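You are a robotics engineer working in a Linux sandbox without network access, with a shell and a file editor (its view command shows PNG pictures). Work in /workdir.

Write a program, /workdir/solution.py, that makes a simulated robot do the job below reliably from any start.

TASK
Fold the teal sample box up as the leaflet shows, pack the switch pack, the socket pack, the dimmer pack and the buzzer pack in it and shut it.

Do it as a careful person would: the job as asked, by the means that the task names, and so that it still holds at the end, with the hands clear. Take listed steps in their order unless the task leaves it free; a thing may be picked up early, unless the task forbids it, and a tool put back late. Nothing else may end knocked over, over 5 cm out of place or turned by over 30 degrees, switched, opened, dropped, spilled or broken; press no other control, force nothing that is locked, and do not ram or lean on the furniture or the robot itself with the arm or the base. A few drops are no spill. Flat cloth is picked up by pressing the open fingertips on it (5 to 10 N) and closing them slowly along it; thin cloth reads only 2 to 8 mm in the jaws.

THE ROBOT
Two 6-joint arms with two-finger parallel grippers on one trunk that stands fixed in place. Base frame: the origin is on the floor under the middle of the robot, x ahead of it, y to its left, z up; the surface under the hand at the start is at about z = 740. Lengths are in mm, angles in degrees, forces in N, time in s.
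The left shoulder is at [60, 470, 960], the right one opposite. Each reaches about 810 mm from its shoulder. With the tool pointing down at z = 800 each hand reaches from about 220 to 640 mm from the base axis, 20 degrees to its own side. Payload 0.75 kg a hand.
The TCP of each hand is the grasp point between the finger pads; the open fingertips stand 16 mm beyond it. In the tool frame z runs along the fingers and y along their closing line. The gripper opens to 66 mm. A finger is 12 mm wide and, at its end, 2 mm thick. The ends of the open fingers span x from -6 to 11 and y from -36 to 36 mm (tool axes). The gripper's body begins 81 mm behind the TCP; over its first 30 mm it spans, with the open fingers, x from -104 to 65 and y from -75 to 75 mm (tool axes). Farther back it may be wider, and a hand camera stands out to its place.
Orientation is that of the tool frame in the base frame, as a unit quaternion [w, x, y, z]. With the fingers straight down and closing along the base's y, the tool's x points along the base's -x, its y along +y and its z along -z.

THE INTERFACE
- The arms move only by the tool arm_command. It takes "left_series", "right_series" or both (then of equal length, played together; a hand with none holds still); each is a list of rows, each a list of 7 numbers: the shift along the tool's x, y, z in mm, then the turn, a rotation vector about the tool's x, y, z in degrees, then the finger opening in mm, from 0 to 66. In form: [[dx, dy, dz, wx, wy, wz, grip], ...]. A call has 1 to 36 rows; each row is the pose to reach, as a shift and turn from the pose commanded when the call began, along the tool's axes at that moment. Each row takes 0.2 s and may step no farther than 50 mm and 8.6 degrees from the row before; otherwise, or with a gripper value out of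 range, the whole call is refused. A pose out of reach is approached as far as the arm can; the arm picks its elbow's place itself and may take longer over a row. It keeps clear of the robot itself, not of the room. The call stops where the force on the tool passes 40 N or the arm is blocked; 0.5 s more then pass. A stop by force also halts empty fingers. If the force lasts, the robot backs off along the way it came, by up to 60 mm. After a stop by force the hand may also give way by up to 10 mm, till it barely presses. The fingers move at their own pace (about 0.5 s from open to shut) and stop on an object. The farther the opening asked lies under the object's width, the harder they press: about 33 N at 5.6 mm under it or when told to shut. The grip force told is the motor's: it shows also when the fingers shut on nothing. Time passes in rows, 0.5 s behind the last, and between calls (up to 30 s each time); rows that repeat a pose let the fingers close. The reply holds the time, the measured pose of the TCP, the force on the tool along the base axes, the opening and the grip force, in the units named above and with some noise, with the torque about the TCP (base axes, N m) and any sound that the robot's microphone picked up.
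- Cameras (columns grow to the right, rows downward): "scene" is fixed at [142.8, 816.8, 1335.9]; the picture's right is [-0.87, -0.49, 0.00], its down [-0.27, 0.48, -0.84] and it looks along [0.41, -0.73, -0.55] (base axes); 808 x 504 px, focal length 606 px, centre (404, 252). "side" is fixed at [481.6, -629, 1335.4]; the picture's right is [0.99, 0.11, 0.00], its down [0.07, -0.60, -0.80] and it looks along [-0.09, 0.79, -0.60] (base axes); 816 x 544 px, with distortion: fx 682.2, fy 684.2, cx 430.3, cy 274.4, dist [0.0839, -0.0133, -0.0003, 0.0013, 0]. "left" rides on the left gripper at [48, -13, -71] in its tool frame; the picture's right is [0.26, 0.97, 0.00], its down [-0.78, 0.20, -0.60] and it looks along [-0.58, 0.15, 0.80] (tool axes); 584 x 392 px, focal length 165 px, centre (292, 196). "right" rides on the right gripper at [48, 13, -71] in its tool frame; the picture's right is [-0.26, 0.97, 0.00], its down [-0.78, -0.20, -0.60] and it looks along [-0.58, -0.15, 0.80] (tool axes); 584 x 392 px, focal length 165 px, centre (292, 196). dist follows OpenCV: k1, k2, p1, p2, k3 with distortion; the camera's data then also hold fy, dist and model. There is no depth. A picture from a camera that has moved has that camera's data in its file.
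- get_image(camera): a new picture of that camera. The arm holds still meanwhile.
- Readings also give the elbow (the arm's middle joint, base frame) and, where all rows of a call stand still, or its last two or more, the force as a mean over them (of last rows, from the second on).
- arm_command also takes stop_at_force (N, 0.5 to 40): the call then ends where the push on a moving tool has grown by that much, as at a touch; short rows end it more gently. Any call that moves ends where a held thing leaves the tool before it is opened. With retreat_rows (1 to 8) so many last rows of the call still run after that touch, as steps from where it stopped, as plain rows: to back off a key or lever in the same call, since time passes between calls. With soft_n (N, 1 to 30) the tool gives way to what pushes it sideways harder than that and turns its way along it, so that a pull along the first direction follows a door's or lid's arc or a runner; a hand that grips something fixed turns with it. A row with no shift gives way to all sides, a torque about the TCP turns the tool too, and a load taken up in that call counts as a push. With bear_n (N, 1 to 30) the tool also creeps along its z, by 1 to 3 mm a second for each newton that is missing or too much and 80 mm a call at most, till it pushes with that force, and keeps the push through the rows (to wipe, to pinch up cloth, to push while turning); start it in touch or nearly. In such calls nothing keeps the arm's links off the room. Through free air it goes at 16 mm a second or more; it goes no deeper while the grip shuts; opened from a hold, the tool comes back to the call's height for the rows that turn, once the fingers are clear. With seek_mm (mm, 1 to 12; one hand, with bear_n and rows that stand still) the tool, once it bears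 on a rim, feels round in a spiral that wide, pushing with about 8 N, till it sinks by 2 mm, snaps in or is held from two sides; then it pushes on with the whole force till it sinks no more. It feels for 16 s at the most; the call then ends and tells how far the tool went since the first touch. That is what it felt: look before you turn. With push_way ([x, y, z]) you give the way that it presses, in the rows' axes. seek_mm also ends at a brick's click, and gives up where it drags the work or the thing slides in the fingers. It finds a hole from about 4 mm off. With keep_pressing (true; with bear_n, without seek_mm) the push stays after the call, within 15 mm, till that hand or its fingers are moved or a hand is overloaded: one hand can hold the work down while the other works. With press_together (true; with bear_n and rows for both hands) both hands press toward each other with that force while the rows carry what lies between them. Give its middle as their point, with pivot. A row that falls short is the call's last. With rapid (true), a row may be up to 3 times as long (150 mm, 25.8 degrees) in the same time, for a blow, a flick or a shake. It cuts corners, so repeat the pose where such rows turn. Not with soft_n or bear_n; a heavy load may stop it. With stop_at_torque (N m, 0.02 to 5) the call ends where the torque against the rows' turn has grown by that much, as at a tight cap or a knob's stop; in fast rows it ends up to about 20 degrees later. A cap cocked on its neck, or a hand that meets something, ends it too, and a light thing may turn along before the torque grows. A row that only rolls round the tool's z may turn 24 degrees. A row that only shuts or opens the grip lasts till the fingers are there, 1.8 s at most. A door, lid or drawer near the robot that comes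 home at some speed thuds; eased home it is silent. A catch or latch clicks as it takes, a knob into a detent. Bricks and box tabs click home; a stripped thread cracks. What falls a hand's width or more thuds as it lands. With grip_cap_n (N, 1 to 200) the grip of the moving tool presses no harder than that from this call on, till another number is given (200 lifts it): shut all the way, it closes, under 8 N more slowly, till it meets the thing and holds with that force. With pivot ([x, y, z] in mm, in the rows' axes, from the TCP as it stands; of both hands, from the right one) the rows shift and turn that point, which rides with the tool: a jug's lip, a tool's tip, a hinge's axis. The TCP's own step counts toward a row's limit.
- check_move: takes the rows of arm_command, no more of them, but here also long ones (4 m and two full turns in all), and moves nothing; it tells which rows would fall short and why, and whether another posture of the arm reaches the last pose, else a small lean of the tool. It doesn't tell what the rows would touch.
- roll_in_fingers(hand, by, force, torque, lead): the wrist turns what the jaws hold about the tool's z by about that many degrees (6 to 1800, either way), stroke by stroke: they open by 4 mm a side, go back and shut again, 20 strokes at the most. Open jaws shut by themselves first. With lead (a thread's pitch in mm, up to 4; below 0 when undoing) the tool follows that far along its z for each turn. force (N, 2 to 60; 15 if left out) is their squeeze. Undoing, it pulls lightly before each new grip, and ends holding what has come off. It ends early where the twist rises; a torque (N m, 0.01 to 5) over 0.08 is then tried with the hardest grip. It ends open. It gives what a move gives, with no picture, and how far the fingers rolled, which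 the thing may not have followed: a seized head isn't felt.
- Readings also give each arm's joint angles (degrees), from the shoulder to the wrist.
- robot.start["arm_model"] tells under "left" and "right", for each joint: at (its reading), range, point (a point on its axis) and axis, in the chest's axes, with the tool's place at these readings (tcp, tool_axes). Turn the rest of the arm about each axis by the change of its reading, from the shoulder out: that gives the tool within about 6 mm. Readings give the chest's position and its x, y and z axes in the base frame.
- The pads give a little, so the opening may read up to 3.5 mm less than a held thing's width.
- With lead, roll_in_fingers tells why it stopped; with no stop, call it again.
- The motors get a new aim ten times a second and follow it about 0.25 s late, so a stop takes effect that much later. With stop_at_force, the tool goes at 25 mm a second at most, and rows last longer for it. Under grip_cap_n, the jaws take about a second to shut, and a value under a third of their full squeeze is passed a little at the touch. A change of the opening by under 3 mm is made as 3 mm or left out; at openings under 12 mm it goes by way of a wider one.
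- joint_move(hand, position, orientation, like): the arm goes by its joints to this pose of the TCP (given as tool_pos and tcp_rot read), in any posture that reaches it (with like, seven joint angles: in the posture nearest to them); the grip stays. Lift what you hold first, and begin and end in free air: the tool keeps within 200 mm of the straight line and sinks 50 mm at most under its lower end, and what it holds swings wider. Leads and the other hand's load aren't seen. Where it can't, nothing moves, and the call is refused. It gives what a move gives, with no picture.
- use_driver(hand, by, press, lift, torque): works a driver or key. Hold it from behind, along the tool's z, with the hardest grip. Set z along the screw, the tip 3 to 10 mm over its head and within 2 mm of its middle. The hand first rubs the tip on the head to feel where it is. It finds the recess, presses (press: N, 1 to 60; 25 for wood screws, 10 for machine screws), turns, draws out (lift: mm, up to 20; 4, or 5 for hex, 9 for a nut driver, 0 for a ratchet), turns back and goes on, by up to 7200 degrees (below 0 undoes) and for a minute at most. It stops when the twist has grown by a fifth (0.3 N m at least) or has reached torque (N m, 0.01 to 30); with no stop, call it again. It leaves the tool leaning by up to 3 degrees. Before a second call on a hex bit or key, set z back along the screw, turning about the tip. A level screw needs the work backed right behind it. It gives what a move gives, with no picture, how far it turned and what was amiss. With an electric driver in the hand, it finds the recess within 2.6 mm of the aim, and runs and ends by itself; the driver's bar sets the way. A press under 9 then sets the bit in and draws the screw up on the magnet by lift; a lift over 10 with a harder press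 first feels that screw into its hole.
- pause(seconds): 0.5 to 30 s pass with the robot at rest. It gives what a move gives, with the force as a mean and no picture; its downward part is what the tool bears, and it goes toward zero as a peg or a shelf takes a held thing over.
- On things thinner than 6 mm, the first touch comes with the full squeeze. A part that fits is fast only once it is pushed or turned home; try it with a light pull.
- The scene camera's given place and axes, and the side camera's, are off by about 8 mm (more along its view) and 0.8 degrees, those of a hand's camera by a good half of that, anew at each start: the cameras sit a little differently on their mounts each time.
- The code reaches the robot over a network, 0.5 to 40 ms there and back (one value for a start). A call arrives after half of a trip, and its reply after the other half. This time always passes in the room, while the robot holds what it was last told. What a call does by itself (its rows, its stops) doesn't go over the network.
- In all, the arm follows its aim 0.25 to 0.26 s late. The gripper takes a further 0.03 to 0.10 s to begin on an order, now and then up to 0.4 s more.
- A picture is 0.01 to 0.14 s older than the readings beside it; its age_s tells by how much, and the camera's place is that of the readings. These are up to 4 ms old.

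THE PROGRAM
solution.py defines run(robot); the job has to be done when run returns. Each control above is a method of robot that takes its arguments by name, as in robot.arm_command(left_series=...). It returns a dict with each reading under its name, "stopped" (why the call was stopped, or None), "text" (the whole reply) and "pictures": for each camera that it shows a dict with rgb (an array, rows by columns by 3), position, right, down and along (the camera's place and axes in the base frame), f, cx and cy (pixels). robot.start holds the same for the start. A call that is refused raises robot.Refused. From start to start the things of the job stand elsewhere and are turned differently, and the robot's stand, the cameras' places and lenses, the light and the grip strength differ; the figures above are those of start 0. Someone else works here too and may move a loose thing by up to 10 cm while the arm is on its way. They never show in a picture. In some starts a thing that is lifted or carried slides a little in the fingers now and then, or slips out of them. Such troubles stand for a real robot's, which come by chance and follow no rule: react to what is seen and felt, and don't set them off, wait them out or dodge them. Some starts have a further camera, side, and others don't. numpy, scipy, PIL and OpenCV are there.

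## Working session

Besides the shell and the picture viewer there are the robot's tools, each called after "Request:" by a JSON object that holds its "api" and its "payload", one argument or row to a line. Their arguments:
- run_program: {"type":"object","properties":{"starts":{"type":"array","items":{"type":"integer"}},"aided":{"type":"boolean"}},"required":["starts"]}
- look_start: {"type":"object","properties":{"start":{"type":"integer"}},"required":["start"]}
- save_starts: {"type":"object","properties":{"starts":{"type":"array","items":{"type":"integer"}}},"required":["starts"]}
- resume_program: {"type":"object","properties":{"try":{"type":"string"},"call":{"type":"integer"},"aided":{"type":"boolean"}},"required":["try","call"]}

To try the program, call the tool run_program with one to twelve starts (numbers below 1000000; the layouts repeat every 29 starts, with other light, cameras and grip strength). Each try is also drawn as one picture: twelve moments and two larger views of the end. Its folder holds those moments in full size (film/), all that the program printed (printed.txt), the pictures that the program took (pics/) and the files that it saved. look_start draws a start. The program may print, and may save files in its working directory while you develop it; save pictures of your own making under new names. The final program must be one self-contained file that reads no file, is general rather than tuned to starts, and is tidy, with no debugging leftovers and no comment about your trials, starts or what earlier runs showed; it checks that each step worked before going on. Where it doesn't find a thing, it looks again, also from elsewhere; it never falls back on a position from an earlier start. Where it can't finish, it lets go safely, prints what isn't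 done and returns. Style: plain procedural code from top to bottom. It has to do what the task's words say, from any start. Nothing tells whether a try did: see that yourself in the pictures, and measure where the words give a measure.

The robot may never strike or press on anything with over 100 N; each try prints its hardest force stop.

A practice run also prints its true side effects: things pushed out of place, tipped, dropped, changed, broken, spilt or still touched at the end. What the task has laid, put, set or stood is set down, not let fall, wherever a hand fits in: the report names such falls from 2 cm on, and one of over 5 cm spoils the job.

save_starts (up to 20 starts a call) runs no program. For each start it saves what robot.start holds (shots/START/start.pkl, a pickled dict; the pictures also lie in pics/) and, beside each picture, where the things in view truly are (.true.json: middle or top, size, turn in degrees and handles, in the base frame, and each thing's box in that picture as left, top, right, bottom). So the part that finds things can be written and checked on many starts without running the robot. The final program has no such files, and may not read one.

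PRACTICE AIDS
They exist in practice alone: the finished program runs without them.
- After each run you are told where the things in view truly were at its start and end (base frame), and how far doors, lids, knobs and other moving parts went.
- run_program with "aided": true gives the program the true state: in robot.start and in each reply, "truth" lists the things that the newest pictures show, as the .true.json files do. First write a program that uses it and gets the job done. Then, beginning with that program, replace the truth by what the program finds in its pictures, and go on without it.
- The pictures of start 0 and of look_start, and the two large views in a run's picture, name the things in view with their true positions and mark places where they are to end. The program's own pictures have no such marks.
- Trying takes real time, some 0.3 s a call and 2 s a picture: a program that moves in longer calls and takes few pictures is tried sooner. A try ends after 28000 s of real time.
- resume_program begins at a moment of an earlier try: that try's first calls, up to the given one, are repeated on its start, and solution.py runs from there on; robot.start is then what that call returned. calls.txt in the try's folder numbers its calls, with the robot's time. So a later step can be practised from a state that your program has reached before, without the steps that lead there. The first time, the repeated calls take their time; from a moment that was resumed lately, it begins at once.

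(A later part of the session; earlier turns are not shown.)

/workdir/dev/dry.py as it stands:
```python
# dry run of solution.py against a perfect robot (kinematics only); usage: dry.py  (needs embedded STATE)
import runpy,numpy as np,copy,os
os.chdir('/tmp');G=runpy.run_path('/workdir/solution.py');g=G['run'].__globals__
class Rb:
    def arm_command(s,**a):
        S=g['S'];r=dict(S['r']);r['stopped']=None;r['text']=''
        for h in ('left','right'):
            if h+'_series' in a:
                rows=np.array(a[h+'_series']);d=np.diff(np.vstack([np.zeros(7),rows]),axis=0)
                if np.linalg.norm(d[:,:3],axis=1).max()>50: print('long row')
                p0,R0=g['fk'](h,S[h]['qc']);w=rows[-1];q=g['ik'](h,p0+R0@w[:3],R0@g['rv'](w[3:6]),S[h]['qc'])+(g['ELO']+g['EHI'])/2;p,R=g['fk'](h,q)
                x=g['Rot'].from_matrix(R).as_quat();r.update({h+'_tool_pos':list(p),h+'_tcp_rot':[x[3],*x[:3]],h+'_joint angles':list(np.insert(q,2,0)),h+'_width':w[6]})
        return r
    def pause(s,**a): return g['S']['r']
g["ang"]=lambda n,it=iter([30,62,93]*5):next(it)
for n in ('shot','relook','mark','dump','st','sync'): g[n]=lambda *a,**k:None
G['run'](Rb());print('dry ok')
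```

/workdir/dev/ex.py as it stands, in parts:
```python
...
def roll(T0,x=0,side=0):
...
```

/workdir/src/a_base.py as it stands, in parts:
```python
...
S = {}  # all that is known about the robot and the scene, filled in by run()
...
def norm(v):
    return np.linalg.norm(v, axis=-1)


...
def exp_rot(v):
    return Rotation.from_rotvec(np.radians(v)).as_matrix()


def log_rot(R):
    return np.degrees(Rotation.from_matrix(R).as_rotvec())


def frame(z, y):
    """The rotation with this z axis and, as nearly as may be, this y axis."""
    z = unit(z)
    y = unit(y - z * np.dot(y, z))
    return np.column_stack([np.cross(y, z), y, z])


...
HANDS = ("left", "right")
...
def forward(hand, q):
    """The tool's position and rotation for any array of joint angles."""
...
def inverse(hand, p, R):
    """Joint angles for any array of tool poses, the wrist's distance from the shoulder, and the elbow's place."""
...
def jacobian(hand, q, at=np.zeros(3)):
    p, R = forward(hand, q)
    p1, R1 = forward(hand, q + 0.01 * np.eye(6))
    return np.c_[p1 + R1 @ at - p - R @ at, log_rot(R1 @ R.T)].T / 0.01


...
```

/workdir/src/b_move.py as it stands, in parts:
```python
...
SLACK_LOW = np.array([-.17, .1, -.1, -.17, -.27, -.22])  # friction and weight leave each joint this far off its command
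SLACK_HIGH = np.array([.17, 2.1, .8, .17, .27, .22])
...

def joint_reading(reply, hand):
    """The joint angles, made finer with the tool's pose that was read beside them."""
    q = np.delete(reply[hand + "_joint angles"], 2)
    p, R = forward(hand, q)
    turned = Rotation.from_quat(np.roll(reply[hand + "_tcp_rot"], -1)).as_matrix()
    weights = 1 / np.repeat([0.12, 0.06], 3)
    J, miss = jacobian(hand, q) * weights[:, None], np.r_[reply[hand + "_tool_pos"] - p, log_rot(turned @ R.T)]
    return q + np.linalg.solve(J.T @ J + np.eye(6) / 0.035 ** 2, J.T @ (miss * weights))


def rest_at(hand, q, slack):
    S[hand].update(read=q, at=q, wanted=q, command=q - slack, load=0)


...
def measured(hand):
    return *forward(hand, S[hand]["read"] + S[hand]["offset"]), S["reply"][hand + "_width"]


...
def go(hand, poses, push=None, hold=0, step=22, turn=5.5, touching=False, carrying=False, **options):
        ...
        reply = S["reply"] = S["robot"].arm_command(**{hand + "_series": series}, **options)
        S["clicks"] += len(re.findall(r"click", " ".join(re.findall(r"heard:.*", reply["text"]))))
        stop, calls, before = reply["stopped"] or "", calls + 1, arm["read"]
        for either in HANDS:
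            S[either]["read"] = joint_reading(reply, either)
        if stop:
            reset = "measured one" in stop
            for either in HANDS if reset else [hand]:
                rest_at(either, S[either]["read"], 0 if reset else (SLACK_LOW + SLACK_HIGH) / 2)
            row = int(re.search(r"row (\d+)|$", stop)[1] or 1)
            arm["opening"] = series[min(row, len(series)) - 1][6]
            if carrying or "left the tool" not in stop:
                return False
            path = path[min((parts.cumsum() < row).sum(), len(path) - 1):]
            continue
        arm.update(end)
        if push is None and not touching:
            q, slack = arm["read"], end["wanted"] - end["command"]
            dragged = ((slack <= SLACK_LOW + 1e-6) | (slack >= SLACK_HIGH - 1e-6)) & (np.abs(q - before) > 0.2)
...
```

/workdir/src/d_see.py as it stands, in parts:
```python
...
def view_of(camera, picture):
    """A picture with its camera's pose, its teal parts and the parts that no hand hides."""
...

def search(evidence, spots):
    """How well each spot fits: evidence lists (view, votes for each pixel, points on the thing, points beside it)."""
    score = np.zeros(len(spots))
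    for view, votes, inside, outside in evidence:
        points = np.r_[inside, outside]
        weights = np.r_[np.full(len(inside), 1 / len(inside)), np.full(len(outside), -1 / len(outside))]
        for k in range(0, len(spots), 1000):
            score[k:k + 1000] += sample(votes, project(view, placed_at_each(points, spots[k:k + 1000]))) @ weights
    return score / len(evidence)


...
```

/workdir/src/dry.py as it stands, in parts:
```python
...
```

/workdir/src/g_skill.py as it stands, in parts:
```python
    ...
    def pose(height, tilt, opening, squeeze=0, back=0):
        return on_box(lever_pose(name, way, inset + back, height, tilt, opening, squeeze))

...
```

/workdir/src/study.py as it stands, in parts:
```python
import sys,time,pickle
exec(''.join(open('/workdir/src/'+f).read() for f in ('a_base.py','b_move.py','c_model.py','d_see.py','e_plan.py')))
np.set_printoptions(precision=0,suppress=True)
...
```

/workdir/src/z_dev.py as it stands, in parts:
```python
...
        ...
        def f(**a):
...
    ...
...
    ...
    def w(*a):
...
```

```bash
        tip_tray("tip down", (38,))
    if S["angles"]["back wall"] < 20:
        raise GiveUp("the back wall does not stay up")


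def fold_lid_parts():
    for name in LID_PARTS:
        if S["angles"]["back wall"] - S["angles"]["floor"] > 12:
            tip_tray("tip down", (38,))
        fold_panel(name)
    if S["angles"]["floor"] > 5:
        tip_tray("tip down", (0,))


# ---------------------------------------------------------------- packing and shutting

def lies_in_box(hand, name):
    """Whether the pack is seen on the box's floor."""
    found = find_pack(look(hand), name, CARD)
    return found is not None and (np.abs(unplaced(placed([0, 0, 0], found[1]), S["box"])[:2]) < [60, 45]).all()


def pack_in(name):
    """Put a pack in the box, by way of a spot on the table if no hand reaches both."""
    place = PACK_PLACES[list(PACK_COLOURS).index(name)]
    if len(S["loose"]) == len(PACK_COLOURS):
        make_room(["pack", "lid"], 2)
    for _ in range(8):
        goals = np.array([[*placed([*place, 0], S["box"])[:2], S["box"][2] + turn] for turn in (0, 180)])
        move, floor = best_carry(name, goals, BOX_GRIPS), CARD
        if move is None:
            spots = free_spots(name)
            onward = np.max([np.where(grip_scores(hand, BOX_GRIPS, goals, name).max(0) > 0,
                                      grip_scores(hand, BOX_GRIPS, spots, name), -99).max(1) for hand in HANDS], 0)
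            move, floor = best_carry(name, spots[onward > 14], TABLE_GRIPS, -onward[onward > 14]), 0
        if move is None:
            raise GiveUp(f"no hand reaches the {name}")
        done = carry(name, *move, floor)
        if done is None or (done and floor):
            if lies_in_box(move[0], name) or done:
                S["loose"].remove(name)
                del S["packs"][name]
                return
            look_for_pack(name)
    raise GiveUp(f"the {name} cannot be taken")


def bring_lid_down(hand, way, helper):
    """Swing the lid over, guide its flap in behind the front wall, press it home and come off it gently."""
    other, back, lid = OTHER[hand], S["angles"]["back wall"] - 9, max(S["angles"]["lid"] - 5, 0)
    go(hand, [on_box(shifted(lid_pose(way, back, lid), [0, 40, 0]))])
    go(hand, [on_box(lid_pose(way, a, lid)) for a in np.linspace(back, 90, 12)]
       + [on_box(lid_pose(way, 90, a)) for a in np.linspace(lid, 55, 11)], touching=True)
    S["holding"] = None
    go(other, [on_box(guide_pose(helper, *point)) for point in ((-69, 62), (-105, 85))])
    go(hand, [on_box(corner_pose(way, 37))], touching=True)
    go(other, [on_box(guide_pose(helper, -95, 80))])
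    go(other, [on_box(guide_pose(helper, -48, 80))], touching=True)
    for tilt, point in ((33, (-50, 73)), (29, (-52, 66)), (25, (-53, 62))):
        go(other, [on_box(guide_pose(helper, *point))], touching=True)
        go(hand, [on_box(corner_pose(way, tilt))], touching=True)
    go(other, [on_box(guide_pose(helper, *point)) for point in ((-100, 75), (-130, 110))])
    go(hand, [on_box(corner_pose(way, 13))], hold=2, touching=True)
    go(hand, [on_box(lid_top_pose(way, 51.5, 5))], hold=2, touching=True)
    go(hand, [on_box(lid_top_pose(way, z, 0)) for z in (53, 54.5, 56, 58, 61, 65, 70) for _ in range(2)], touching=True)
    go(hand, [on_box(lid_top_pose(way, 140, 0))])


def shut_lid():
    for _ in range(5):
        hand, way, helper = plan_for("lid")
        make_way(hand, guide_pose(helper, -66.5, 55))
        if not hold_down(OTHER[hand], helper, lambda height: guide_pose(helper, -66.5, 54.3 + height), 14):
            continue
        behind = lid_pose(way, S["angles"]["back wall"] - 9, max(S["angles"]["lid"] - 5, 0))
        if not come_to(hand, shifted(behind, [0, 40, 95])):
            continue
        bring_lid_down(hand, way, helper)
        S["angles"].update({"back wall": 88, "lid": 92, "flap": 88})
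        see_box(hand, guesses=[{}] + [{"back wall": back, "lid": lid, "flap": 75}
                                      for back in (50, 65, 80) for lid in (45, 60)])
        if S["angles"]["back wall"] + S["angles"]["lid"] > 174:
            return
    raise GiveUp("the lid does not stay shut")


E
cat > h_main.py <<'E'
# ---------------------------------------------------------------- the job

WORK = [*SIDES, *EARS, "inner wall", "roll", "seat", "tip up", *LID_PARTS, "tip down", "pack", "lid"]
STEPS = [("find the things", look_round, ()), ("fold the sides up", fold_sides, ()),
         *((f"turn the {name} in", fold_ear, (name,)) for name in EARS),
         ("roll the front wall over", roll_front, ()), ("seat its tabs", seat_tabs, ()),
         ("fold the back wall up", fold_back_wall, ()), ("fold the lid's wings and flap", fold_lid_parts, ()),
         *((f"put the {name} in", pack_in, (name,)) for name in PACK_COLOURS), ("shut the lid", shut_lid, ())]


def hands_clear():
    """Open each hand where it is, lift it and take it out of the way."""
    S["holding"] = None
    for hand in HANDS:
        p, R, opening = measured(hand)
        if tip_of((p, R, opening))[2] < TABLE + 100:
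            go(hand, [(p + height * EZ, R, min(opening + 12, 66)) for height in (1, 1, 1, 80)])
    for hand in HANDS:
        rest(hand)


def run(robot):
    S["robot"] = robot
    todo = list(STEPS)
    try:
        while todo:
            _, action, arguments = todo[0]
            action(*arguments)
            todo.pop(0)
    except (GiveUp, robot.Refused) as reason:
        print(f"Stopped: {reason}. Not done: " + "; ".join(step[0] for step in todo) + ".")
    try:
        hands_clear()
    except (GiveUp, robot.Refused) as reason:
        print(f"The hands stay above the table: {reason}.")
E
sed -i '/goal = leg\[-1\] - /d; s/def tip_tray(step, angles, lowered=0)/def tip_tray(step, angles)/' g_skill.py
cat > z_dev.py <<'E'


# ======== dev hooks
import sys,pickle,time,traceback
D=dict(n=0,last={},t0=time.process_time(),obs=[])
SHORT={'left side':'LS','right side':'RS','left front ear':'LF','right front ear':'RF','left back ear':'LB','right back ear':'RB','front wall':'FW','wall top':'WT','inner wall':'IW','back wall':'BW','lid':'LID','left wing':'LW','right wing':'RW','flap':'FL'}
LOG=open('log.txt','w',buffering=1)
def f0(v): return ' '.join(f'{x:.0f}' for x in v)
def f1(v): return ' '.join(f'{x:.1f}' for x in v)
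def tangles():
    T={t['name'].replace('teal sample box','').strip().replace('lid wing','wing').replace('lid flap','flap'):t for t in (D.get('truth') or [])}
    return T,{n:T[n]['now'] for n in SHORT if n in T and 'now' in T[n]}
def tline():
    T,A=tangles();out=[]
    if '' in T:
        b=T[''];k=f"{f0(b['centre'][:2])} y{b['yaw']:.0f} z{b['centre'][2]-740:.0f} t{b['tilt']}"
        if k!=D['last'].get('b'): D['last']['b']=k;out.append(k)
    for n,a in A.items():
        if abs(a-D['last'].get(n,0))>=1: D['last'][n]=a;out.append(f'{SHORT[n]}={a:.0f}')
    for n in PACK_COLOURS:
        if n in T:
            k=f"{f0(T[n]['centre'])} y{T[n]['yaw']:.0f} t{T[n]['tilt']}"
            if k!=D['last'].get(n): D['last'][n]=k;out.append(n[:3]+':'+k)
    return ' '.join(out)
def log(*a): print(f"{D['n']} t{S.get('reply',{}).get('time_s',0):.0f}",*a,file=LOG)
class Proxy:
    def __init__(s,r): s.r=r;s.start=r.start;s.Refused=r.Refused;D['truth']=r.start.get('truth')
    def __getattr__(s,k):
        def f(**a):
            r=getattr(s.r,k)(**a);D['n']+=1;D['truth']=r.get('truth') or D.get('truth');return r
        return f
_go=go
def go(hand,poses,*a,**k):
    ok=_go(hand,poses,*a,**k);fr=sys._getframe(1);r=S['reply'];m=measured(hand)
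    log(f"{fr.f_code.co_name}:{fr.f_lineno}",hand[0],'+['+f0(unplaced(tip_of(m,1),S['box']))+'] -['+f0(unplaced(tip_of(m,-1),S['box']))+']',f"e{norm(tip_of(m)-tip_of(wanted(hand))):.1f} w{m[2]:.1f} F{norm(np.array(r[hand+'_ft_force'])):.0f} |",tline(),*re.findall('heard:.*',r['text']),'' if ok else 'STOP '+str(r['stopped'])[:80])
    return ok
_track=track_box
def track_box(view,spot,unsure):
    f=_track(view,spot,unsure);A=tangles()[1]
    D['obs'].append(dict(n=D['n'],view={k:view[k] for k in('camera','rgb','dist','at','f','centre','axes','clear')},spot=spot,unsure=unsure,angles=dict(S['angles']),true=A,tb=tangles()[0].get('')))
    log(' track',view['camera'],f and f"d[{f1(f['spot']-S['box'])}] at {f1(f['spot'])} n{f['count']} s{f['share']:.2f} "+' '.join(f"{SHORT[n]}={f['angles'][n]:.0f}/{A.get(n,-1):.0f}"+(f"~{f['spread'][(9+NAMES.index(n),)*2]**.5:.1f}" if n in unsure else '') for n in SHORT if n in unsure or abs(f['angles'][n]-A.get(n,f['angles'][n]))>3))
    return f
def logged(name,show=lambda r:r):
    fn=globals()[name]
    def w(*a,**k):
        t=time.process_time();r=fn(*a,**k);log(' '+name,*[x for x in a if isinstance(x,str)],show(r),f'{time.process_time()-t:.1f}s');return r
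    globals()[name]=w
np.set_printoptions(precision=1,suppress=True,linewidth=200)
logged('plan_for');logged('better_spot',lambda r:r and (r[0],[l[-1] for l in r[1]]));logged('best_carry');logged('free_path',lambda r:(len(r[0]),round(r[1],1)))
logged('calibrate_from',lambda r:(r,S['left']['offset'],S['right']['offset']));logged('fit_blank',lambda f:f and (int(f['count']),round(f['share'],2)));logged('survey',lambda r:(S['packs'],S['leaflet'],S['edge']))
def marked(i,text,action):
    def w(*a):
        if i: pickle.dump((D['n'],{k:v for k,v in S.items() if k not in('robot','rooms','reply')}|{'reply':{k:v for k,v in S['reply'].items() if k!='pictures'},'rooms':{}}),open(f'state_{i}.pkl','wb'))
        log('STEP',i,text);action(*a)
        print(f"{i}:{D['n']}/{S['reply'].get('time_s',0):.0f}s",end=' ')
    return w
STEPS=[(t,marked(i,t,f),a) for i,(t,f,a) in enumerate(STEPS)]
_run=run
def run(robot):
    global STEPS
    STEPS=STEPS[FIRST:LAST+1]
    if STATE: D['n'],s=pickle.loads(bytes.fromhex(STATE));S.update(s)
    try: _run(Proxy(robot))
    except Exception: print(traceback.format_exc()[-900:])
    print(f"cpu {time.process_time()-D['t0']:.0f}",' '.join(f'{SHORT[n]}={a:.0f}' for n,a in tangles()[1].items()))
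    for o in D['obs']: o['view']['rgb']=cv2.imencode('.png',o['view']['rgb'])[1];o['view']['clear']=cv2.imencode('.png',o['view']['clear'])[1]
    pickle.dump(D['obs'],open('obs.pkl','wb'))
E
cat > mk.py <<'E'
# mk.py final | mk.py [last] | mk.py last run first
import sys,glob,pickle
a=sys.argv[1:];src=''.join(open(f).read().rstrip()+'\n\n\n' for f in sorted(glob.glob('/workdir/src/[a-h]_*.py'))).rstrip()+'\n'
if a[:1]!=['final']:
    st='';first=0
    if len(a)>1:
        d=glob.glob('/workdir/runs/'+a[1]+'*')[0];first=int(a[2]);b=open(f'{d}/state_{first}.pkl','rb').read();st=b.hex();print('resume',d.split('/')[-1],pickle.loads(b)[0])
    src+=open('/workdir/src/z_dev.py').read()+f"FIRST,LAST,STATE={first},{int(a[0]) if a else 99},{st!r}\n"
open('/workdir/solution.py','w').write(src)
E
cat > dry.py <<'E'
# kinematic dry run with perfect sight: dry.py layout...
import sys,os,pickle,time
os.chdir('/tmp');sys.path.insert(0,'/workdir/dev');from util import load
exec(open('/workdir/solution.py').read());Ls=pickle.load(open('/workdir/tmp/layouts.pkl','rb'))
class Rb:
    class Refused(Exception): pass
    def arm_command(s,**a):
        r={k:v for k,v in S['reply'].items()};r['stopped']=None;r['text']=''
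        for h in HANDS:
            if h+'_series' in a:
                rows=np.array(a[h+'_series']);d=np.diff(np.vstack([np.zeros(7),rows]),axis=0);assert len(rows)<=36 and norm(d[:,:3]).max()<50 and norm(d[:,3:6]).max()<8.6
                p0,R0=forward(h,S[h]['command']);w=rows[-1];q=inverse(h,p0+R0@w[:3],R0@exp_rot(w[3:6]))[0]+(SLACK_LOW+SLACK_HIGH)/2;p,R=forward(h,q)
                fr=sys._getframe(3);names=[fr.f_code.co_name,fr.f_back.f_code.co_name]
                least={'carry':fr.f_locals.get('size',0),'pinch':2,'lever':w[6]+4}.get(names[0],0)
                if len(S[h]['cargo']): least=r[h+'_width']
                if names[0]=='seat_tabs': r['text']='heard: click, click'
                r.update({h+'_tool_pos':p,h+'_tcp_rot':np.roll(Rotation.from_matrix(R).as_quat(),1),h+'_joint angles':np.insert(q,2,0),h+'_width':max(w[6],least)});r['time_s']+=.2*len(rows)+.5
        return r
def look(c): D['pics']=D.get('pics',0)+1;return dict(camera=c,at=np.zeros(3))
def see_box(hand,unsure=(),guesses=({},)):
    look(hand)
    for n in unsure: S['angles'][n]=min(S['angles'][n]+8,96)
    if len(guesses)==4: S['angles'].update(guesses[2])
    elif len(guesses)==1: S['angles'].update(guesses[0])
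def find_pack(v,name,floor=0): return 0,S['packs'][name]
def calibrate(v):
    for hand,style in itertools.product(HANDS[::-1],LOOKOUTS):
        rest(OTHER[hand]);pose=lookout(hand,placed([0,30,0],S['box']),style)
        if pose: travel(hand,pose)
        else: print('nolook',end=' ')
def find_box(v,anywhere=False): return b
def survey(v,spot): S.update(packs=dict(P),leaflet=L,edge=E);along=unplaced([[*t[:2],TABLE] for t in [b,*P.values()]],E)[:,1];S["table's span"]=along.min()-45,along.max()+200
_c=carry
def carry(*a): print(f'[{a[0][:2]}{a[1][0]}]',end='');return _c(*a)
_s=slide_box
def slide_box(*a): print('SLIDE',a[1][-1][-1],end=' ');return _s(*a)
marked_steps=STEPS;import builtins
def print(*a,**k):
    if not re.match(r'\d+:\d+/',str(a[0])): builtins.print(*a,**k)
for s in map(int,sys.argv[1:]):
    b,P,L,E=Ls[s];r=Rb();r.start=load(s)[0];S.clear();D.update(n=0,pics=0,t0=time.process_time());print(s,end=' ');run(r);print('  calls',D['n'],'pics',D['pics'],'time',round(S['reply']['time_s']))
E
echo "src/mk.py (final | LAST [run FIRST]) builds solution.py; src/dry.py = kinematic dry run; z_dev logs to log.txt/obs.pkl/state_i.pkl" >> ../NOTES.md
python3 mk.py && python3 dry.py 16 0; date
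```

```text
16 Stopped: the left front ear does not stay in. Not done: turn the left front ear in; turn the right front ear in; turn the left back ear in; turn the right back ear in; roll the front wall over; seat its tabs; fold the back wall up; fold the lid's wings and flap; put the switch pack in; put the socket pack in; put the dimmer pack in; put the buzzer pack in; shut the lid.
cpu 2 
  calls 200 pics 20 time 301
0 Stopped: the left front ear does not stay in. Not done: turn the left front ear in; turn the right front ear in; turn the left back ear in; turn the right back ear in; roll the front wall over; seat its tabs; fold the back wall up; fold the lid's wings and flap; put the switch pack in; put the socket pack in; put the dimmer pack in; put the buzzer pack in; shut the lid.
cpu 2 
  calls 231 pics 23 time 347
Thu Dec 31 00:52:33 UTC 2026
```

```bash
cd /workdir/src; sed -i 's/sys._getframe(3)/sys._getframe(4)/' dry.py; (python3 dry.py 16 0 3 9 > /tmp/d1.txt 2>&1 &  python3 dry.py 2 10 13 28 > /tmp/d2.txt 2>&1; wait); cut -c1-700 /tmp/d1.txt /tmp/d2.txt
```

```text
16 SLIDE [365. 120.  15.] SLIDE [395. 120.   0.] [swl][swl][swl][swl][swl][swl][swl][swl]Stopped: the switch pack cannot be taken. Not done: put the switch pack in; put the socket pack in; put the dimmer pack in; put the buzzer pack in; shut the lid.
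cpu 10 
  calls 530 pics 66 time 858
0 SLIDE [395. 160.  30.] SLIDE [440. 160.  15.] [swr][swr][swr][swr][swr][swr][swr][swr]Stopped: the switch pack cannot be taken. Not done: put the switch pack in; put the socket pack in; put the dimmer pack in; put the buzzer pack in; shut the lid.
cpu 10 
  calls 559 pics 69 time 893
3 SLIDE [380.  40.  30.] [swr][swr][swr][swr][swr]Stopped: the switch pack is in the way and cannot be moved. Not done: turn the left back ear in; turn the right back ear in; roll the front wall over; seat its tabs; fold the back wall up; fold the lid's wings and flap; put the switch pack in; put the socket pack in; put the dimmer pack in; put the buzzer pack in; shut the lid.
cpu 5 
  calls 194 pics 23 time 342
9 nolook nolook nolook SLIDE [ 365.  160. -345.] SLIDE [395. 140.   0.] [swr][swr][swr][swr][swr][swr][swr][swr]Stopped: the switch pack cannot be taken. Not done: put the switch pack in; put the socket pack in; put the dimmer pack in; put the buzzer pack in; shut the lid.
cpu 19 
  calls 558 pics 69 time 896
2 SLIDE [320. 120.   0.] [bur][bur][bur][bur][bur]Stopped: the buzzer pack is in the way and cannot be moved. Not done: roll the front wall over; seat its tabs; fold the back wall up; fold the lid's wings and flap; put the switch pack in; put the socket pack in; put the dimmer pack in; put the buzzer pack in; shut the lid.
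cpu 8 
  calls 249 pics 32 time 459
10 nolook SLIDE [335. 120.  15.] SLIDE [395. 120.   0.] [swr][swr][swr][swr][swr][swr][swr][swr]Stopped: the switch pack cannot be taken. Not done: put the switch pack in; put the socket pack in; put the dimmer pack in; put the buzzer pack in; shut the lid.
cpu 12 
  calls 547 pics 68 time 872
13 SLIDE [380. 100.  30.] [swr][swr][swr][swr][swr]Stopped: the switch pack is in the way and cannot be moved. Not done: fold the sides up; turn the left front ear in; turn the right front ear in; turn the left back ear in; turn the right back ear in; roll the front wall over; seat its tabs; fold the back wall up; fold the lid's wings and flap; put the switch pack in; put the socket pack in; put the dimmer pack in; put the buzzer pack in; shut the lid.
cpu 4 
  calls 106 pics 11 time 187
28 nolook nolook nolook nolook nolook nolook nolook SLIDE [365. 300.  45.] [dil][dil][dil][dil][dil]Stopped: the dimmer pack is in the way and cannot be moved. Not done: fold the sides up; turn the left front ear in; turn the right front ear in; turn the left back ear in; turn the right back ear in; roll the front wall over; seat its tabs; fold the back wall up; fold the lid's wings and flap; put the switch pack in; put the socket pack in; put the dimmer pack in; put the buzzer pack in; shut the lid.
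cpu 4 
  calls 97 pics 11 time 148
```

```bash
cd /workdir/src; python3 - <<'E'
s=open('dry.py').read()
s=s.replace("q=inverse(h,p0+R0@w[:3],R0@exp_rot(w[3:6]))[0]+(SLACK_LOW+SLACK_HIGH)/2;","q=sys._getframe(2).f_locals['end']['wanted'];")
open('dry.py','w').write(s)
E
(python3 dry.py 16 0 3 > /tmp/d1.txt 2>&1 &  python3 dry.py 2 13 28 > /tmp/d2.txt 2>&1; wait); cut -c1-400 /tmp/d1.txt /tmp/d2.txt; python3 mk.py 5
```

```text
16 SLIDE [365. 120.  15.] SLIDE [395. 120.  -0.] [swl][sor][sol][dir][dil][bur]cpu 11 
  calls 395 pics 67 time 794
0 SLIDE [395. 160.  30.] SLIDE [440. 160.  15.] [swr][swl][sor][sol][dir][dil][bur][bul]cpu 9 
  calls 419 pics 69 time 838
3 SLIDE [380.  40.  30.] [swr][swr]SLIDE [350.  60.  15.] SLIDE [350.  40. -15.] Stopped: no hand reaches the box for the flap. Not done: fold the lid's wings and flap; put the switch pack in; put the socket pack in; put the dimmer pack in; put the buzzer pack in; shut the lid.
cpu 7 
  calls 316 pics 54 time 680
2 SLIDE [320. 120.   0.] [bur]SLIDE [395. 120.  -0.] [swr][swl][sor][sol][dir][dil][bur][bul]cpu 12 
  calls 432 pics 70 time 877
13 SLIDE [380. 100.  30.] [swr][dir]SLIDE [320. 140.  15.] SLIDE [365. 100.  15.] SLIDE [350. 100. -15.] Stopped: no hand reaches the box for the right wing. Not done: fold the lid's wings and flap; put the switch pack in; put the socket pack in; put the dimmer pack in; put the buzzer pack in; shut the lid.
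cpu 7 
  calls 275 pics 49 time 572
28 nolook nolook nolook nolook nolook nolook nolook SLIDE [365. 300.  45.] [dil]SLIDE [365. 140.  15.] Stopped: the socket pack is in the way and cannot be moved. Not done: turn the left front ear in; turn the right front ear in; turn the left back ear in; turn the right back ear in; roll the front wall over; seat its tabs; fold the back wall up; fold the lid's wings and flap; put the switch pack 
cpu 5 
  calls 100 pics 15 time 198
```

Request:
{"api": "run_program", "payload": {
  "starts": [16,6,1,22],
  "aided": true
}}

```text
start 16: the program ran to its end; ended at 8 s after 3 calls; force stops 0; side effects: none; picture: runs/048_start16/film.png
truly, at the start (base frame, mm): teal sample box middle [423.0, 178.0, 741.0], turned 14.0 degrees; switch pack middle [312.0, -122.0, 755.0], turned -141.0 degrees; teal sample box inside top [422.0, 179.0, 743.0], turned 14.0 degrees; socket pack middle [529.0, -322.0, 755.0], turned -31.0 degrees; dimmer pack middle [405.0, -119.0, 755.0], turned 99.0 degrees; buzzer pack middle [434.0, -339.0, 755.0], turned 89.0 degrees; teal sample box left front ear middle [340.0, 59.0, 741.0], turned to -0.0 degrees (shut 90.0, open 0.0); teal sample box left side middle [317.0, 151.0, 741.0], turned to -0.0 degrees (shut 90.0, open 0.0); teal sample box front wall middle [446.0, 86.0, 741.0], turned to -0.0 degrees (shut 90.0, open 0.0); teal sample box left back ear middle [294.0, 242.0, 741.0], turned to 0.0 degrees (shut 90.0, open 0.0); teal sample box wall top middle [453.0, 59.0, 741.0], turned to -0.0 degrees (shut 90.0, open 0.0); teal sample box inner wall middle [460.0, 32.0, 741.0], turned to -0.0 degrees (shut 90.0, open 0.0); teal sample box back wall middle [399.0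, 269.0, 741.0], turned to -0.0 degrees (shut 90.0, open 0.0); teal sample box left lid wing middle [282.0, 334.0, 741.0], turned to 0.0 degrees (shut 90.0, open 0.0); teal sample box right front ear middle [552.0, 113.0, 741.0], turned to -0.0 degrees (shut 90.0, open 0.0); teal sample box right side middle [528.0, 205.0, 741.0], turned to -0.0 degrees (shut 90.0, open 0.0)
truly, at the end (base frame, mm): teal sample box middle [423.0, 178.0, 741.0], turned 14.0 degrees; switch pack middle [312.0, -122.0, 755.0], turned -141.0 degrees; teal sample box inside top [422.0, 179.0, 743.0], turned 14.0 degrees; socket pack middle [529.0, -322.0, 755.0], turned -31.0 degrees; dimmer pack middle [405.0, -119.0, 755.0], turned 99.0 degrees; buzzer pack middle [434.0, -339.0, 755.0], turned 89.0 degrees; teal sample box left front ear middle [340.0, 59.0, 741.0], turned to -0.0 degrees (shut 90.0, open 0.0); teal sample box front wall middle [446.0, 86.0, 741.0], turned to -0.0 degrees (shut 90.0, open 0.0); teal sample box wall top middle [453.0, 59.0, 741.0], turned to -0.0 degrees (shut 90.0, open 0.0); teal sample box left side middle [317.0, 151.0, 741.0], turned to -0.0 degrees (shut 90.0, open 0.0); teal sample box inner wall middle [460.0, 32.0, 741.0], turned to -0.0 degrees (shut 90.0, open 0.0); teal sample box left back ear middle [294.0, 242.0, 741.0], turned to 0.0 degrees (shut 90.0, open 0.0); teal sample box right front ear middle [552.0, 113.0, 741.0], turned to -0.0 degrees (shut 90.0, open 0.0); teal sample box back wall middle [399.0, 269.0, 741.0], turned to -0.0 degrees (shut 90.0, open 0.0); teal sample box left lid wing middle [282.0, 334.0, 741.0], turned to 0.0 degrees (shut 90.0, open 0.0); teal sample box right side middle [528.0, 205.0, 741.0], turned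 to -0.0 degrees (shut 90.0, open 0.0)
truly, parts that move: teal sample box left front ear turns from 90 (shut) to 0 (open) degrees: -0 at the start, -0 to -0 on the way, -0 at the end; teal sample box left side turns from 90 (shut) to 0 (open) degrees: -0 at the start, -0 to -0 on the way, -0 at the end; teal sample box front wall turns from 90 (shut) to 0 (open) degrees: -0 at the start, -0 to -0 on the way, -0 at the end; teal sample box left back ear turns from 90 (shut) to 0 (open) degrees: 0 at the start, 0 to 0 on the way, 0 at the end; teal sample box wall top turns from 90 (shut) to 0 (open) degrees: -0 at the start, -0 to -0 on the way, -0 at the end; teal sample box inner wall turns from 90 (shut) to 0 (open) degrees: -0 at the start, -0 to -0 on the way, -0 at the end; teal sample box back wall turns from 90 (shut) to 0 (open) degrees: -0 at the start, -0 to -0 on the way, -0 at the end; teal sample box left lid wing turns from 90 (shut) to 0 (open) degrees: 0 at the start, 0 to 0 on the way, 0 at the end
(most recent call last):
  File "solution.py", line 1987, in run
    try: _run(Proxy(robot))
         ~~~~^^^^^^^^^^^^^^
  File "solution.py", line 1917, in run
    action(*arguments)
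    ~~~~~~^^^^^^^^^^^^
  File "solution.py", line 1978, in w
    log('STEP',i,text);action(*a)
                       ~~~~~~^^^^
  File "solution.py", line 1443, in look_round
    survey(list(views.values()), calibrate(views))
                                 ~~~~~~~~~^^^^^^^
  File "solution.py", line 1415, in calibrate
    view = look(hand) if style else first_views[hand]
           ~~~~^^^^^^
  File "solution.py", line 634, in look
    S[hand]["read"] = joint_reading(reply, hand)
                      ~~~~~~~~~~~~~^^^^^^^^^^^^^
  File "solution.py", line 221, in joint_reading
    q = np.delete(reply[hand + "_joint angles"], 2)
                  ~~~~~^^^^^^^^^^^^^^^^^^^^^^^^
KeyError: 'left_joint angles'

cpu 2 LS=-0 RS=-0 LF=-0 RF=-0 LB=0 FW=-0 WT=-0 IW=-0 BW=-0 LW=0

start 6: the program ran to its end; ended at 8 s after 3 calls; force stops 0; side effects: none; picture: runs/048_start6/film.png
truly, at the start (base frame, mm): teal sample box middle [391.0, 158.0, 741.0], turned -6.0 degrees; switch pack middle [304.0, -107.0, 755.0], turned -132.0 degrees; teal sample box inside top [391.0, 160.0, 743.0], turned -6.0 degrees; socket pack middle [544.0, -120.0, 755.0], turned -177.0 degrees; dimmer pack middle [444.0, -75.0, 755.0], turned 42.0 degrees; buzzer pack middle [485.0, -195.0, 755.0], turned -10.0 degrees; teal sample box left side middle [283.0, 170.0, 741.0], turned to -0.0 degrees (shut 90.0, open 0.0); teal sample box left front ear middle [272.0, 76.0, 741.0], turned to -0.0 degrees (shut 90.0, open 0.0); teal sample box front wall middle [381.0, 65.0, 741.0], turned to -0.0 degrees (shut 90.0, open 0.0); teal sample box inner wall middle [375.0, 9.0, 741.0], turned to -0.0 degrees (shut 90.0, open 0.0); teal sample box left back ear middle [293.0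, 264.0, 741.0], turned to 0.0 degrees (shut 90.0, open 0.0); teal sample box wall top middle [378.0, 36.0, 741.0], turned to -0.0 degrees (shut 90.0, open 0.0); teal sample box back wall middle [401.0, 252.0, 741.0], turned to -0.0 degrees (shut 90.0, open 0.0); teal sample box right side middle [500.0, 146.0, 741.0], turned to -0.0 degrees (shut 90.0, open 0.0); teal sample box right front ear middle [489.0, 52.0, 741.0], turned to -0.0 degrees (shut 90.0, open 0.0); teal sample box left lid wing middle [314.0, 354.0, 741.0], turned to 0.0 degrees (shut 90.0, open 0.0)
truly, at the end (base frame, mm): teal sample box middle [391.0, 158.0, 741.0], turned -6.0 degrees; switch pack middle [304.0, -107.0, 755.0], turned -132.0 degrees; teal sample box inside top [391.0, 160.0, 743.0], turned -6.0 degrees; socket pack middle [544.0, -120.0, 755.0], turned -177.0 degrees; dimmer pack middle [444.0, -75.0, 755.0], turned 42.0 degrees; buzzer pack middle [485.0, -195.0, 755.0], turned -10.0 degrees; teal sample box front wall middle [381.0, 65.0, 741.0], turned to -0.0 degrees (shut 90.0, open 0.0); teal sample box left front ear middle [272.0, 76.0, 741.0], turned to -0.0 degrees (shut 90.0, open 0.0); teal sample box wall top middle [378.0, 36.0, 741.0], turned to -0.0 degrees (shut 90.0, open 0.0); teal sample box inner wall middle [375.0, 9.0, 741.0], turned to -0.0 degrees (shut 90.0, open 0.0); teal sample box left side middle [283.0, 170.0, 741.0], turned to -0.0 degrees (shut 90.0, open 0.0); teal sample box right front ear middle [489.0, 52.0, 741.0], turned to -0.0 degrees (shut 90.0, open 0.0); teal sample box right side middle [500.0, 146.0, 741.0], turned to -0.0 degrees (shut 90.0, open 0.0); teal sample box back wall middle [401.0, 252.0, 741.0], turned to -0.0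 degrees (shut 90.0, open 0.0); teal sample box left back ear middle [293.0, 264.0, 741.0], turned to 0.0 degrees (shut 90.0, open 0.0); teal sample box left lid wing middle [314.0, 354.0, 741.0], turned to 0.0 degrees (shut 90.0, open 0.0)
truly, parts that move: teal sample box left side turns from 90 (shut) to 0 (open) degrees: -0 at the start, -0 to -0 on the way, -0 at the end; teal sample box left front ear turns from 90 (shut) to 0 (open) degrees: -0 at the start, -0 to -0 on the way, -0 at the end; teal sample box front wall turns from 90 (shut) to 0 (open) degrees: -0 at the start, -0 to -0 on the way, -0 at the end; teal sample box inner wall turns from 90 (shut) to 0 (open) degrees: -0 at the start, -0 to -0 on the way, -0 at the end; teal sample box left back ear turns from 90 (shut) to 0 (open) degrees: 0 at the start, 0 to 0 on the way, 0 at the end; teal sample box wall top turns from 90 (shut) to 0 (open) degrees: -0 at the start, -0 to -0 on the way, -0 at the end; teal sample box back wall turns from 90 (shut) to 0 (open) degrees: -0 at the start, -0 to -0 on the way, -0 at the end; teal sample box right side turns from 90 (shut) to 0 (open) degrees: -0 at the start, -0 to -0 on the way, -0 at the end
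(most recent call last):
  File "solution.py", line 1987, in run
    try: _run(Proxy(robot))
         ~~~~^^^^^^^^^^^^^^
  File "solution.py", line 1917, in run
    action(*arguments)
    ~~~~~~^^^^^^^^^^^^
  File "solution.py", line 1978, in w
    log('STEP',i,text);action(*a)
                       ~~~~~~^^^^
  File "solution.py", line 1443, in look_round
    survey(list(views.values()), calibrate(views))
                                 ~~~~~~~~~^^^^^^^
  File "solution.py", line 1415, in calibrate
    view = look(hand) if style else first_views[hand]
           ~~~~^^^^^^
  File "solution.py", line 634, in look
    S[hand]["read"] = joint_reading(reply, hand)
                      ~~~~~~~~~~~~~^^^^^^^^^^^^^
  File "solution.py", line 221, in joint_reading
    q = np.delete(reply[hand + "_joint angles"], 2)
                  ~~~~~^^^^^^^^^^^^^^^^^^^^^^^^
KeyError: 'left_joint angles'

cpu 2 LS=-0 RS=-0 LF=-0 RF=-0 LB=0 FW=-0 WT=-0 IW=-0 BW=-0 LW=0

start 1: the program ran to its end; ended at 9 s after 3 calls; force stops 0; side effects: none; picture: runs/048_start1/film.png
truly, at the start (base frame, mm): teal sample box middle [368.0, 171.0, 741.0], turned -19.0 degrees; switch pack middle [454.0, -152.0, 755.0], turned -85.0 degrees; teal sample box inside top [368.0, 172.0, 743.0], turned -19.0 degrees; socket pack middle [346.0, -218.0, 755.0], turned -96.0 degrees; dimmer pack middle [400.0, -311.0, 755.0], turned -65.0 degrees; buzzer pack middle [342.0, -131.0, 755.0], turned -145.0 degrees; teal sample box inner wall middle [318.0, 28.0, 741.0], turned to -0.0 degrees (shut 90.0, open 0.0); teal sample box wall top middle [327.0, 55.0, 741.0], turned to -0.0 degrees (shut 90.0, open 0.0); teal sample box front wall middle [337.0, 82.0, 741.0], turned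 to -0.0 degrees (shut 90.0, open 0.0); teal sample box left front ear middle [233.0, 117.0, 741.0], turned to -0.0 degrees (shut 90.0, open 0.0); teal sample box right front ear middle [439.0, 45.0, 741.0], turned to -0.0 degrees (shut 90.0, open 0.0); teal sample box left side middle [265.0, 207.0, 741.0], turned to -0.0 degrees (shut 90.0, open 0.0); teal sample box right side middle [471.0, 134.0, 741.0], turned to -0.0 degrees (shut 90.0, open 0.0); teal sample box back wall middle [399.0, 260.0, 741.0], turned to -0.0 degrees (shut 90.0, open 0.0); teal sample box left back ear middle [296.0, 295.0, 741.0], turned to 0.0 degrees (shut 90.0, open 0.0); teal sample box right back ear middle [501.0, 223.0, 741.0], turned to 0.0 degrees (shut 90.0, open 0.0)
truly, at the end (base frame, mm): teal sample box middle [368.0, 171.0, 741.0], turned -19.0 degrees; switch pack middle [454.0, -152.0, 755.0], turned -85.0 degrees; teal sample box inside top [368.0, 172.0, 743.0], turned -19.0 degrees; socket pack middle [346.0, -218.0, 755.0], turned -96.0 degrees; dimmer pack middle [400.0, -311.0, 755.0], turned -65.0 degrees; buzzer pack middle [342.0, -131.0, 755.0], turned -145.0 degrees; teal sample box front wall middle [337.0, 82.0, 741.0], turned to -0.0 degrees (shut 90.0, open 0.0); teal sample box wall top middle [327.0, 55.0, 741.0], turned to -0.0 degrees (shut 90.0, open 0.0); teal sample box inner wall middle [318.0, 28.0, 741.0], turned to -0.0 degrees (shut 90.0, open 0.0); teal sample box left front ear middle [233.0, 117.0, 741.0], turned to -0.0 degrees (shut 90.0, open 0.0); teal sample box right front ear middle [439.0, 45.0, 741.0], turned to -0.0 degrees (shut 90.0, open 0.0); teal sample box left side middle [265.0, 207.0, 741.0], turned to -0.0 degrees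 (shut 90.0, open 0.0); teal sample box right side middle [471.0, 134.0, 741.0], turned to -0.0 degrees (shut 90.0, open 0.0); teal sample box back wall middle [399.0, 260.0, 741.0], turned to -0.0 degrees (shut 90.0, open 0.0); teal sample box left back ear middle [296.0, 295.0, 741.0], turned to 0.0 degrees (shut 90.0, open 0.0); teal sample box left lid wing middle [336.0, 379.0, 741.0], turned to 0.0 degrees (shut 90.0, open 0.0)
truly, parts that move: teal sample box inner wall turns from 90 (shut) to 0 (open) degrees: -0 at the start, -0 to -0 on the way, -0 at the end; teal sample box wall top turns from 90 (shut) to 0 (open) degrees: -0 at the start, -0 to -0 on the way, -0 at the end; teal sample box front wall turns from 90 (shut) to 0 (open) degrees: -0 at the start, -0 to -0 on the way, -0 at the end; teal sample box left front ear turns from 90 (shut) to 0 (open) degrees: -0 at the start, -0 to -0 on the way, -0 at the end; teal sample box right front ear turns from 90 (shut) to 0 (open) degrees: -0 at the start, -0 to -0 on the way, -0 at the end; teal sample box left side turns from 90 (shut) to 0 (open) degrees: -0 at the start, -0 to -0 on the way, -0 at the end; teal sample box right side turns from 90 (shut) to 0 (open) degrees: -0 at the start, -0 to -0 on the way, -0 at the end; teal sample box back wall turns from 90 (shut) to 0 (open) degrees: -0 at the start, -0 to -0 on the way, -0 at the end
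(most recent call last):
  File "solution.py", line 1987, in run
    try: _run(Proxy(robot))
         ~~~~^^^^^^^^^^^^^^
  File "solution.py", line 1917, in run
    action(*arguments)
    ~~~~~~^^^^^^^^^^^^
  File "solution.py", line 1978, in w
    log('STEP',i,text);action(*a)
                       ~~~~~~^^^^
  File "solution.py", line 1443, in look_round
    survey(list(views.values()), calibrate(views))
                                 ~~~~~~~~~^^^^^^^
  File "solution.py", line 1415, in calibrate
    view = look(hand) if style else first_views[hand]
           ~~~~^^^^^^
  File "solution.py", line 634, in look
    S[hand]["read"] = joint_reading(reply, hand)
                      ~~~~~~~~~~~~~^^^^^^^^^^^^^
  File "solution.py", line 221, in joint_reading
    q = np.delete(reply[hand + "_joint angles"], 2)
                  ~~~~~^^^^^^^^^^^^^^^^^^^^^^^^
KeyError: 'left_joint angles'

cpu 2 LS=-0 RS=-0 LF=-0 RF=-0 LB=0 FW=-0 WT=-0 IW=-0 BW=-0 LW=0

start 22: the program ran to its end; ended at 11 s after 3 calls; force stops 0; side effects: none; picture: runs/048_start22/film.png
truly, at the start (base frame, mm): teal sample box middle [428.0, 41.0, 741.0], turned 14.0 degrees; switch pack middle [501.0, -218.0, 755.0], turned -112.0 degrees; teal sample box inside top [428.0, 43.0, 743.0], turned 14.0 degrees; socket pack middle [313.0, -176.0, 755.0], turned 165.0 degrees; dimmer pack middle [417.0, -245.0, 755.0], turned -53.0 degrees; buzzer pack middle [458.0, -336.0, 755.0], turned -139.0 degrees; teal sample box left side middle [322.0, 14.0, 741.0], turned to -0.0 degrees (shut 90.0, open 0.0); teal sample box left back ear middle [299.0, 105.0, 741.0], turned to 0.0 degrees (shut 90.0, open 0.0); teal sample box left front ear middle [346.0, -78.0, 741.0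], turned to -0.0 degrees (shut 90.0, open 0.0); teal sample box back wall middle [405.0, 133.0, 741.0], turned to -0.0 degrees (shut 90.0, open 0.0); teal sample box front wall middle [452.0, -50.0, 741.0], turned to -0.0 degrees (shut 90.0, open 0.0); teal sample box left lid wing middle [287.0, 197.0, 741.0], turned to 0.0 degrees (shut 90.0, open 0.0); teal sample box wall top middle [459.0, -78.0, 741.0], turned to -0.0 degrees (shut 90.0, open 0.0); teal sample box inner wall middle [466.0, -105.0, 741.0], turned to -0.0 degrees (shut 90.0, open 0.0); teal sample box lid middle [383.0, 219.0, 741.0], turned to -0.0 degrees (shut 90.0, open 0.0); teal sample box right side middle [534.0, 68.0, 741.0], turned to -0.0 degrees (shut 90.0, open 0.0)
truly, at the end (base frame, mm): teal sample box middle [428.0, 41.0, 741.0], turned 14.0 degrees; switch pack middle [501.0, -218.0, 755.0], turned -112.0 degrees; teal sample box inside top [428.0, 43.0, 743.0], turned 14.0 degrees; socket pack middle [313.0, -176.0, 755.0], turned 165.0 degrees; dimmer pack middle [417.0, -245.0, 755.0], turned -53.0 degrees; buzzer pack middle [458.0, -336.0, 755.0], turned -139.0 degrees; teal sample box left side middle [322.0, 14.0, 741.0], turned to -0.0 degrees (shut 90.0, open 0.0); teal sample box front wall middle [452.0, -50.0, 741.0], turned to -0.0 degrees (shut 90.0, open 0.0); teal sample box back wall middle [405.0, 133.0, 741.0], turned to -0.0 degrees (shut 90.0, open 0.0); teal sample box left front ear middle [346.0, -78.0, 741.0], turned to -0.0 degrees (shut 90.0, open 0.0); teal sample box left back ear middle [299.0, 105.0, 741.0], turned to 0.0 degrees (shut 90.0, open 0.0); teal sample box wall top middle [459.0, -78.0, 741.0], turned to -0.0 degrees (shut 90.0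, open 0.0); teal sample box right side middle [534.0, 68.0, 741.0], turned to -0.0 degrees (shut 90.0, open 0.0); teal sample box inner wall middle [466.0, -105.0, 741.0], turned to -0.0 degrees (shut 90.0, open 0.0); teal sample box right front ear middle [557.0, -24.0, 741.0], turned to -0.0 degrees (shut 90.0, open 0.0); teal sample box right back ear middle [510.0, 159.0, 741.0], turned to 0.0 degrees (shut 90.0, open 0.0)
truly, parts that move: teal sample box left side turns from 90 (shut) to 0 (open) degrees: -0 at the start, -0 to -0 on the way, -0 at the end; teal sample box left back ear turns from 90 (shut) to 0 (open) degrees: 0 at the start, 0 to 0 on the way, 0 at the end; teal sample box left front ear turns from 90 (shut) to 0 (open) degrees: -0 at the start, -0 to -0 on the way, -0 at the end; teal sample box back wall turns from 90 (shut) to 0 (open) degrees: -0 at the start, -0 to -0 on the way, -0 at the end; teal sample box front wall turns from 90 (shut) to 0 (open) degrees: -0 at the start, -0 to -0 on the way, -0 at the end; teal sample box left lid wing turns from 90 (shut) to 0 (open) degrees: 0 at the start, 0 to 0 on the way, 0 at the end; teal sample box wall top turns from 90 (shut) to 0 (open) degrees: -0 at the start, -0 to -0 on the way, -0 at the end; teal sample box inner wall turns from 90 (shut) to 0 (open) degrees: -0 at the start, -0 to -0 on the way, -0 at the end
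(most recent call last):
  File "solution.py", line 1987, in run
    try: _run(Proxy(robot))
         ~~~~^^^^^^^^^^^^^^
  File "solution.py", line 1917, in run
    action(*arguments)
    ~~~~~~^^^^^^^^^^^^
  File "solution.py", line 1978, in w
    log('STEP',i,text);action(*a)
                       ~~~~~~^^^^
  File "solution.py", line 1443, in look_round
    survey(list(views.values()), calibrate(views))
                                 ~~~~~~~~~^^^^^^^
  File "solution.py", line 1415, in calibrate
    view = look(hand) if style else first_views[hand]
           ~~~~^^^^^^
  File "solution.py", line 634, in look
    S[hand]["read"] = joint_reading(reply, hand)
                      ~~~~~~~~~~~~~^^^^^^^^^^^^^
  File "solution.py", line 221, in joint_reading
    q = np.delete(reply[hand + "_joint angles"], 2)
                  ~~~~~^^^^^^^^^^^^^^^^^^^^^^^^
KeyError: 'left_joint angles'

cpu 2 LS=-0 RS=-0 LF=-0 RF=-0 LB=0 RB=0 FW=-0 WT=-0 IW=-0 BW=-0
```

```bash
cd /workdir/src; python3 - <<'E'
s=open('b_move.py').read()
a=s.index('def joint_reading');b=s.index('def rest_at')
s=s[:a]+'''def joints_at(hand, q, p, R, doubt):
    """Joint angles near q, by about this doubt, that bring the tool to a pose."""
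    p0, R0 = forward(hand, q)
    weights = 1 / np.repeat([0.12, 0.06], 3)
    J, miss = jacobian(hand, q) * weights[:, None], np.r_[p - p0, log_rot(R @ R0.T)]
    return q + np.linalg.solve(J.T @ J + np.eye(6) / doubt ** 2, J.T @ (miss * weights))


def joint_reading(reply, hand):
    """The joint angles, made finer with the tool's pose that was read beside them."""
    R = Rotation.from_quat(np.roll(reply[hand + "_tcp_rot"], -1)).as_matrix()
    return joints_at(hand, np.delete(reply[hand + "_joint angles"], 2), reply[hand + "_tool_pos"], R, 0.035)


'''+s[b:]
open('b_move.py','w').write(s)
s=open('d_see.py').read()
a=s.index('def look(');b=s.index('def search')
s=s[:a]+'''def told_mount(hand, picture):
    """Where the robot takes a hand's camera to sit, in the tool frame."""
    p, R = forward(hand, S[hand]["read"])
    return (picture["position"] - p) @ R, R.T @ frame(picture["along"], np.array(picture["down"], float))


def look(camera):
    """A new view. A hand may have crept since its last reading, which its camera's told pose shows."""
    picture = S["robot"].get_image(camera=camera)["pictures"][camera]
    if camera in HANDS:
        place, axes = S[camera]["told"]
        R = frame(picture["along"], np.array(picture["down"], float)) @ axes.T
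        S[camera]["read"] = joints_at(camera, S[camera]["read"], picture["position"] - R @ place, R, 0.3)
    return view_of(camera, picture)


'''+s[b:]
open('d_see.py','w').write(s)
s=open('f_find.py').read()
s=s.replace('''(SLACK_LOW + SLACK_HIGH) / 2)
''','''(SLACK_LOW + SLACK_HIGH) / 2)
        S[hand]["told"] = told_mount(hand, start["pictures"][hand])
''')
open('f_find.py','w').write(s)
s=open('z_dev.py').read()
s=s.replace("except Exception: print(traceback.format_exc()[-900:])","except Exception as e: log(traceback.format_exc());print('CRASH',repr(e)[:100],[(f.name,f.lineno) for f in traceback.extract_tb(e.__traceback__)[-3:]])")
s=s.replace("def logged(name","""_look=look
def look(c):
    p=c in HANDS and measured(c)[0];v=_look(c)
    if c in HANDS and norm(measured(c)[0]-p)>.5: log(' crept',f1(measured(c)[0]-p))
    return v
def logged(name""")
open('z_dev.py','w').write(s)
E
python3 mk.py 5; cat ../runs/048_start16/log.txt | head -12 | cut -c1-250; cat ../start0/pics/000_left.json
```

```text
0 t0 STEP 0 find the things
0 t0  fit_blank (268, np.float64(0.95)) 0.1s
0 t0  fit_blank None 0.1s
0 t0  fit_blank (207, np.float64(0.92)) 0.1s
0 t0  fit_blank (259, np.float64(0.83)) 0.1s
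0 t0  survey ({'switch pack': array([ 337.3, -135.5,   39.7]), 'socket pack': array([ 558.4, -332.2,  -30. ]), 'dimmer pack': array([ 431. , -129.7,   98.8]), 'buzzer pack': array([ 464.6, -350.4,   88.4])}, array([686. , 180.6,  -4.2]), array([267.8
0 t0  fit_blank (207, np.float64(0.92)) 0.1s
0 t0  calibrate_from ([array([441.2, 166.6,  15.2])], array([-0.3,  1.3, -0.7,  0.2, -1.9, -1.2]), array([-0., -0.,  0., -0., -0.,  0.])) 0.0s
0 t0  fit_blank None 0.1s
0 t0  free_path left (16, 0) 0.0s
1 t6 travel:1245 l +[-86 237 239] -[-103 173 239] e5.0 w65.9 F12 | 423 178 y14 z1 t0 swi:312 -122 755 y-141 t0 soc:529 -322 755 y-31 t0 dim:405 -119 755 y99 t0 buz:434 -339 755 y89 t0 
1 t6  free_path right (10, 0) 0.0s
{"position": [343.7, 134.6, 1047.9], "right": [-0.2553, 0.9668, 0.0111], "down": [0.7816, 0.1996, 0.5909], "along": [0.569, 0.1595, -0.8066], "f": 164.8, "cx": 292.0, "cy": 196.0, "age_s": 0.046}
```

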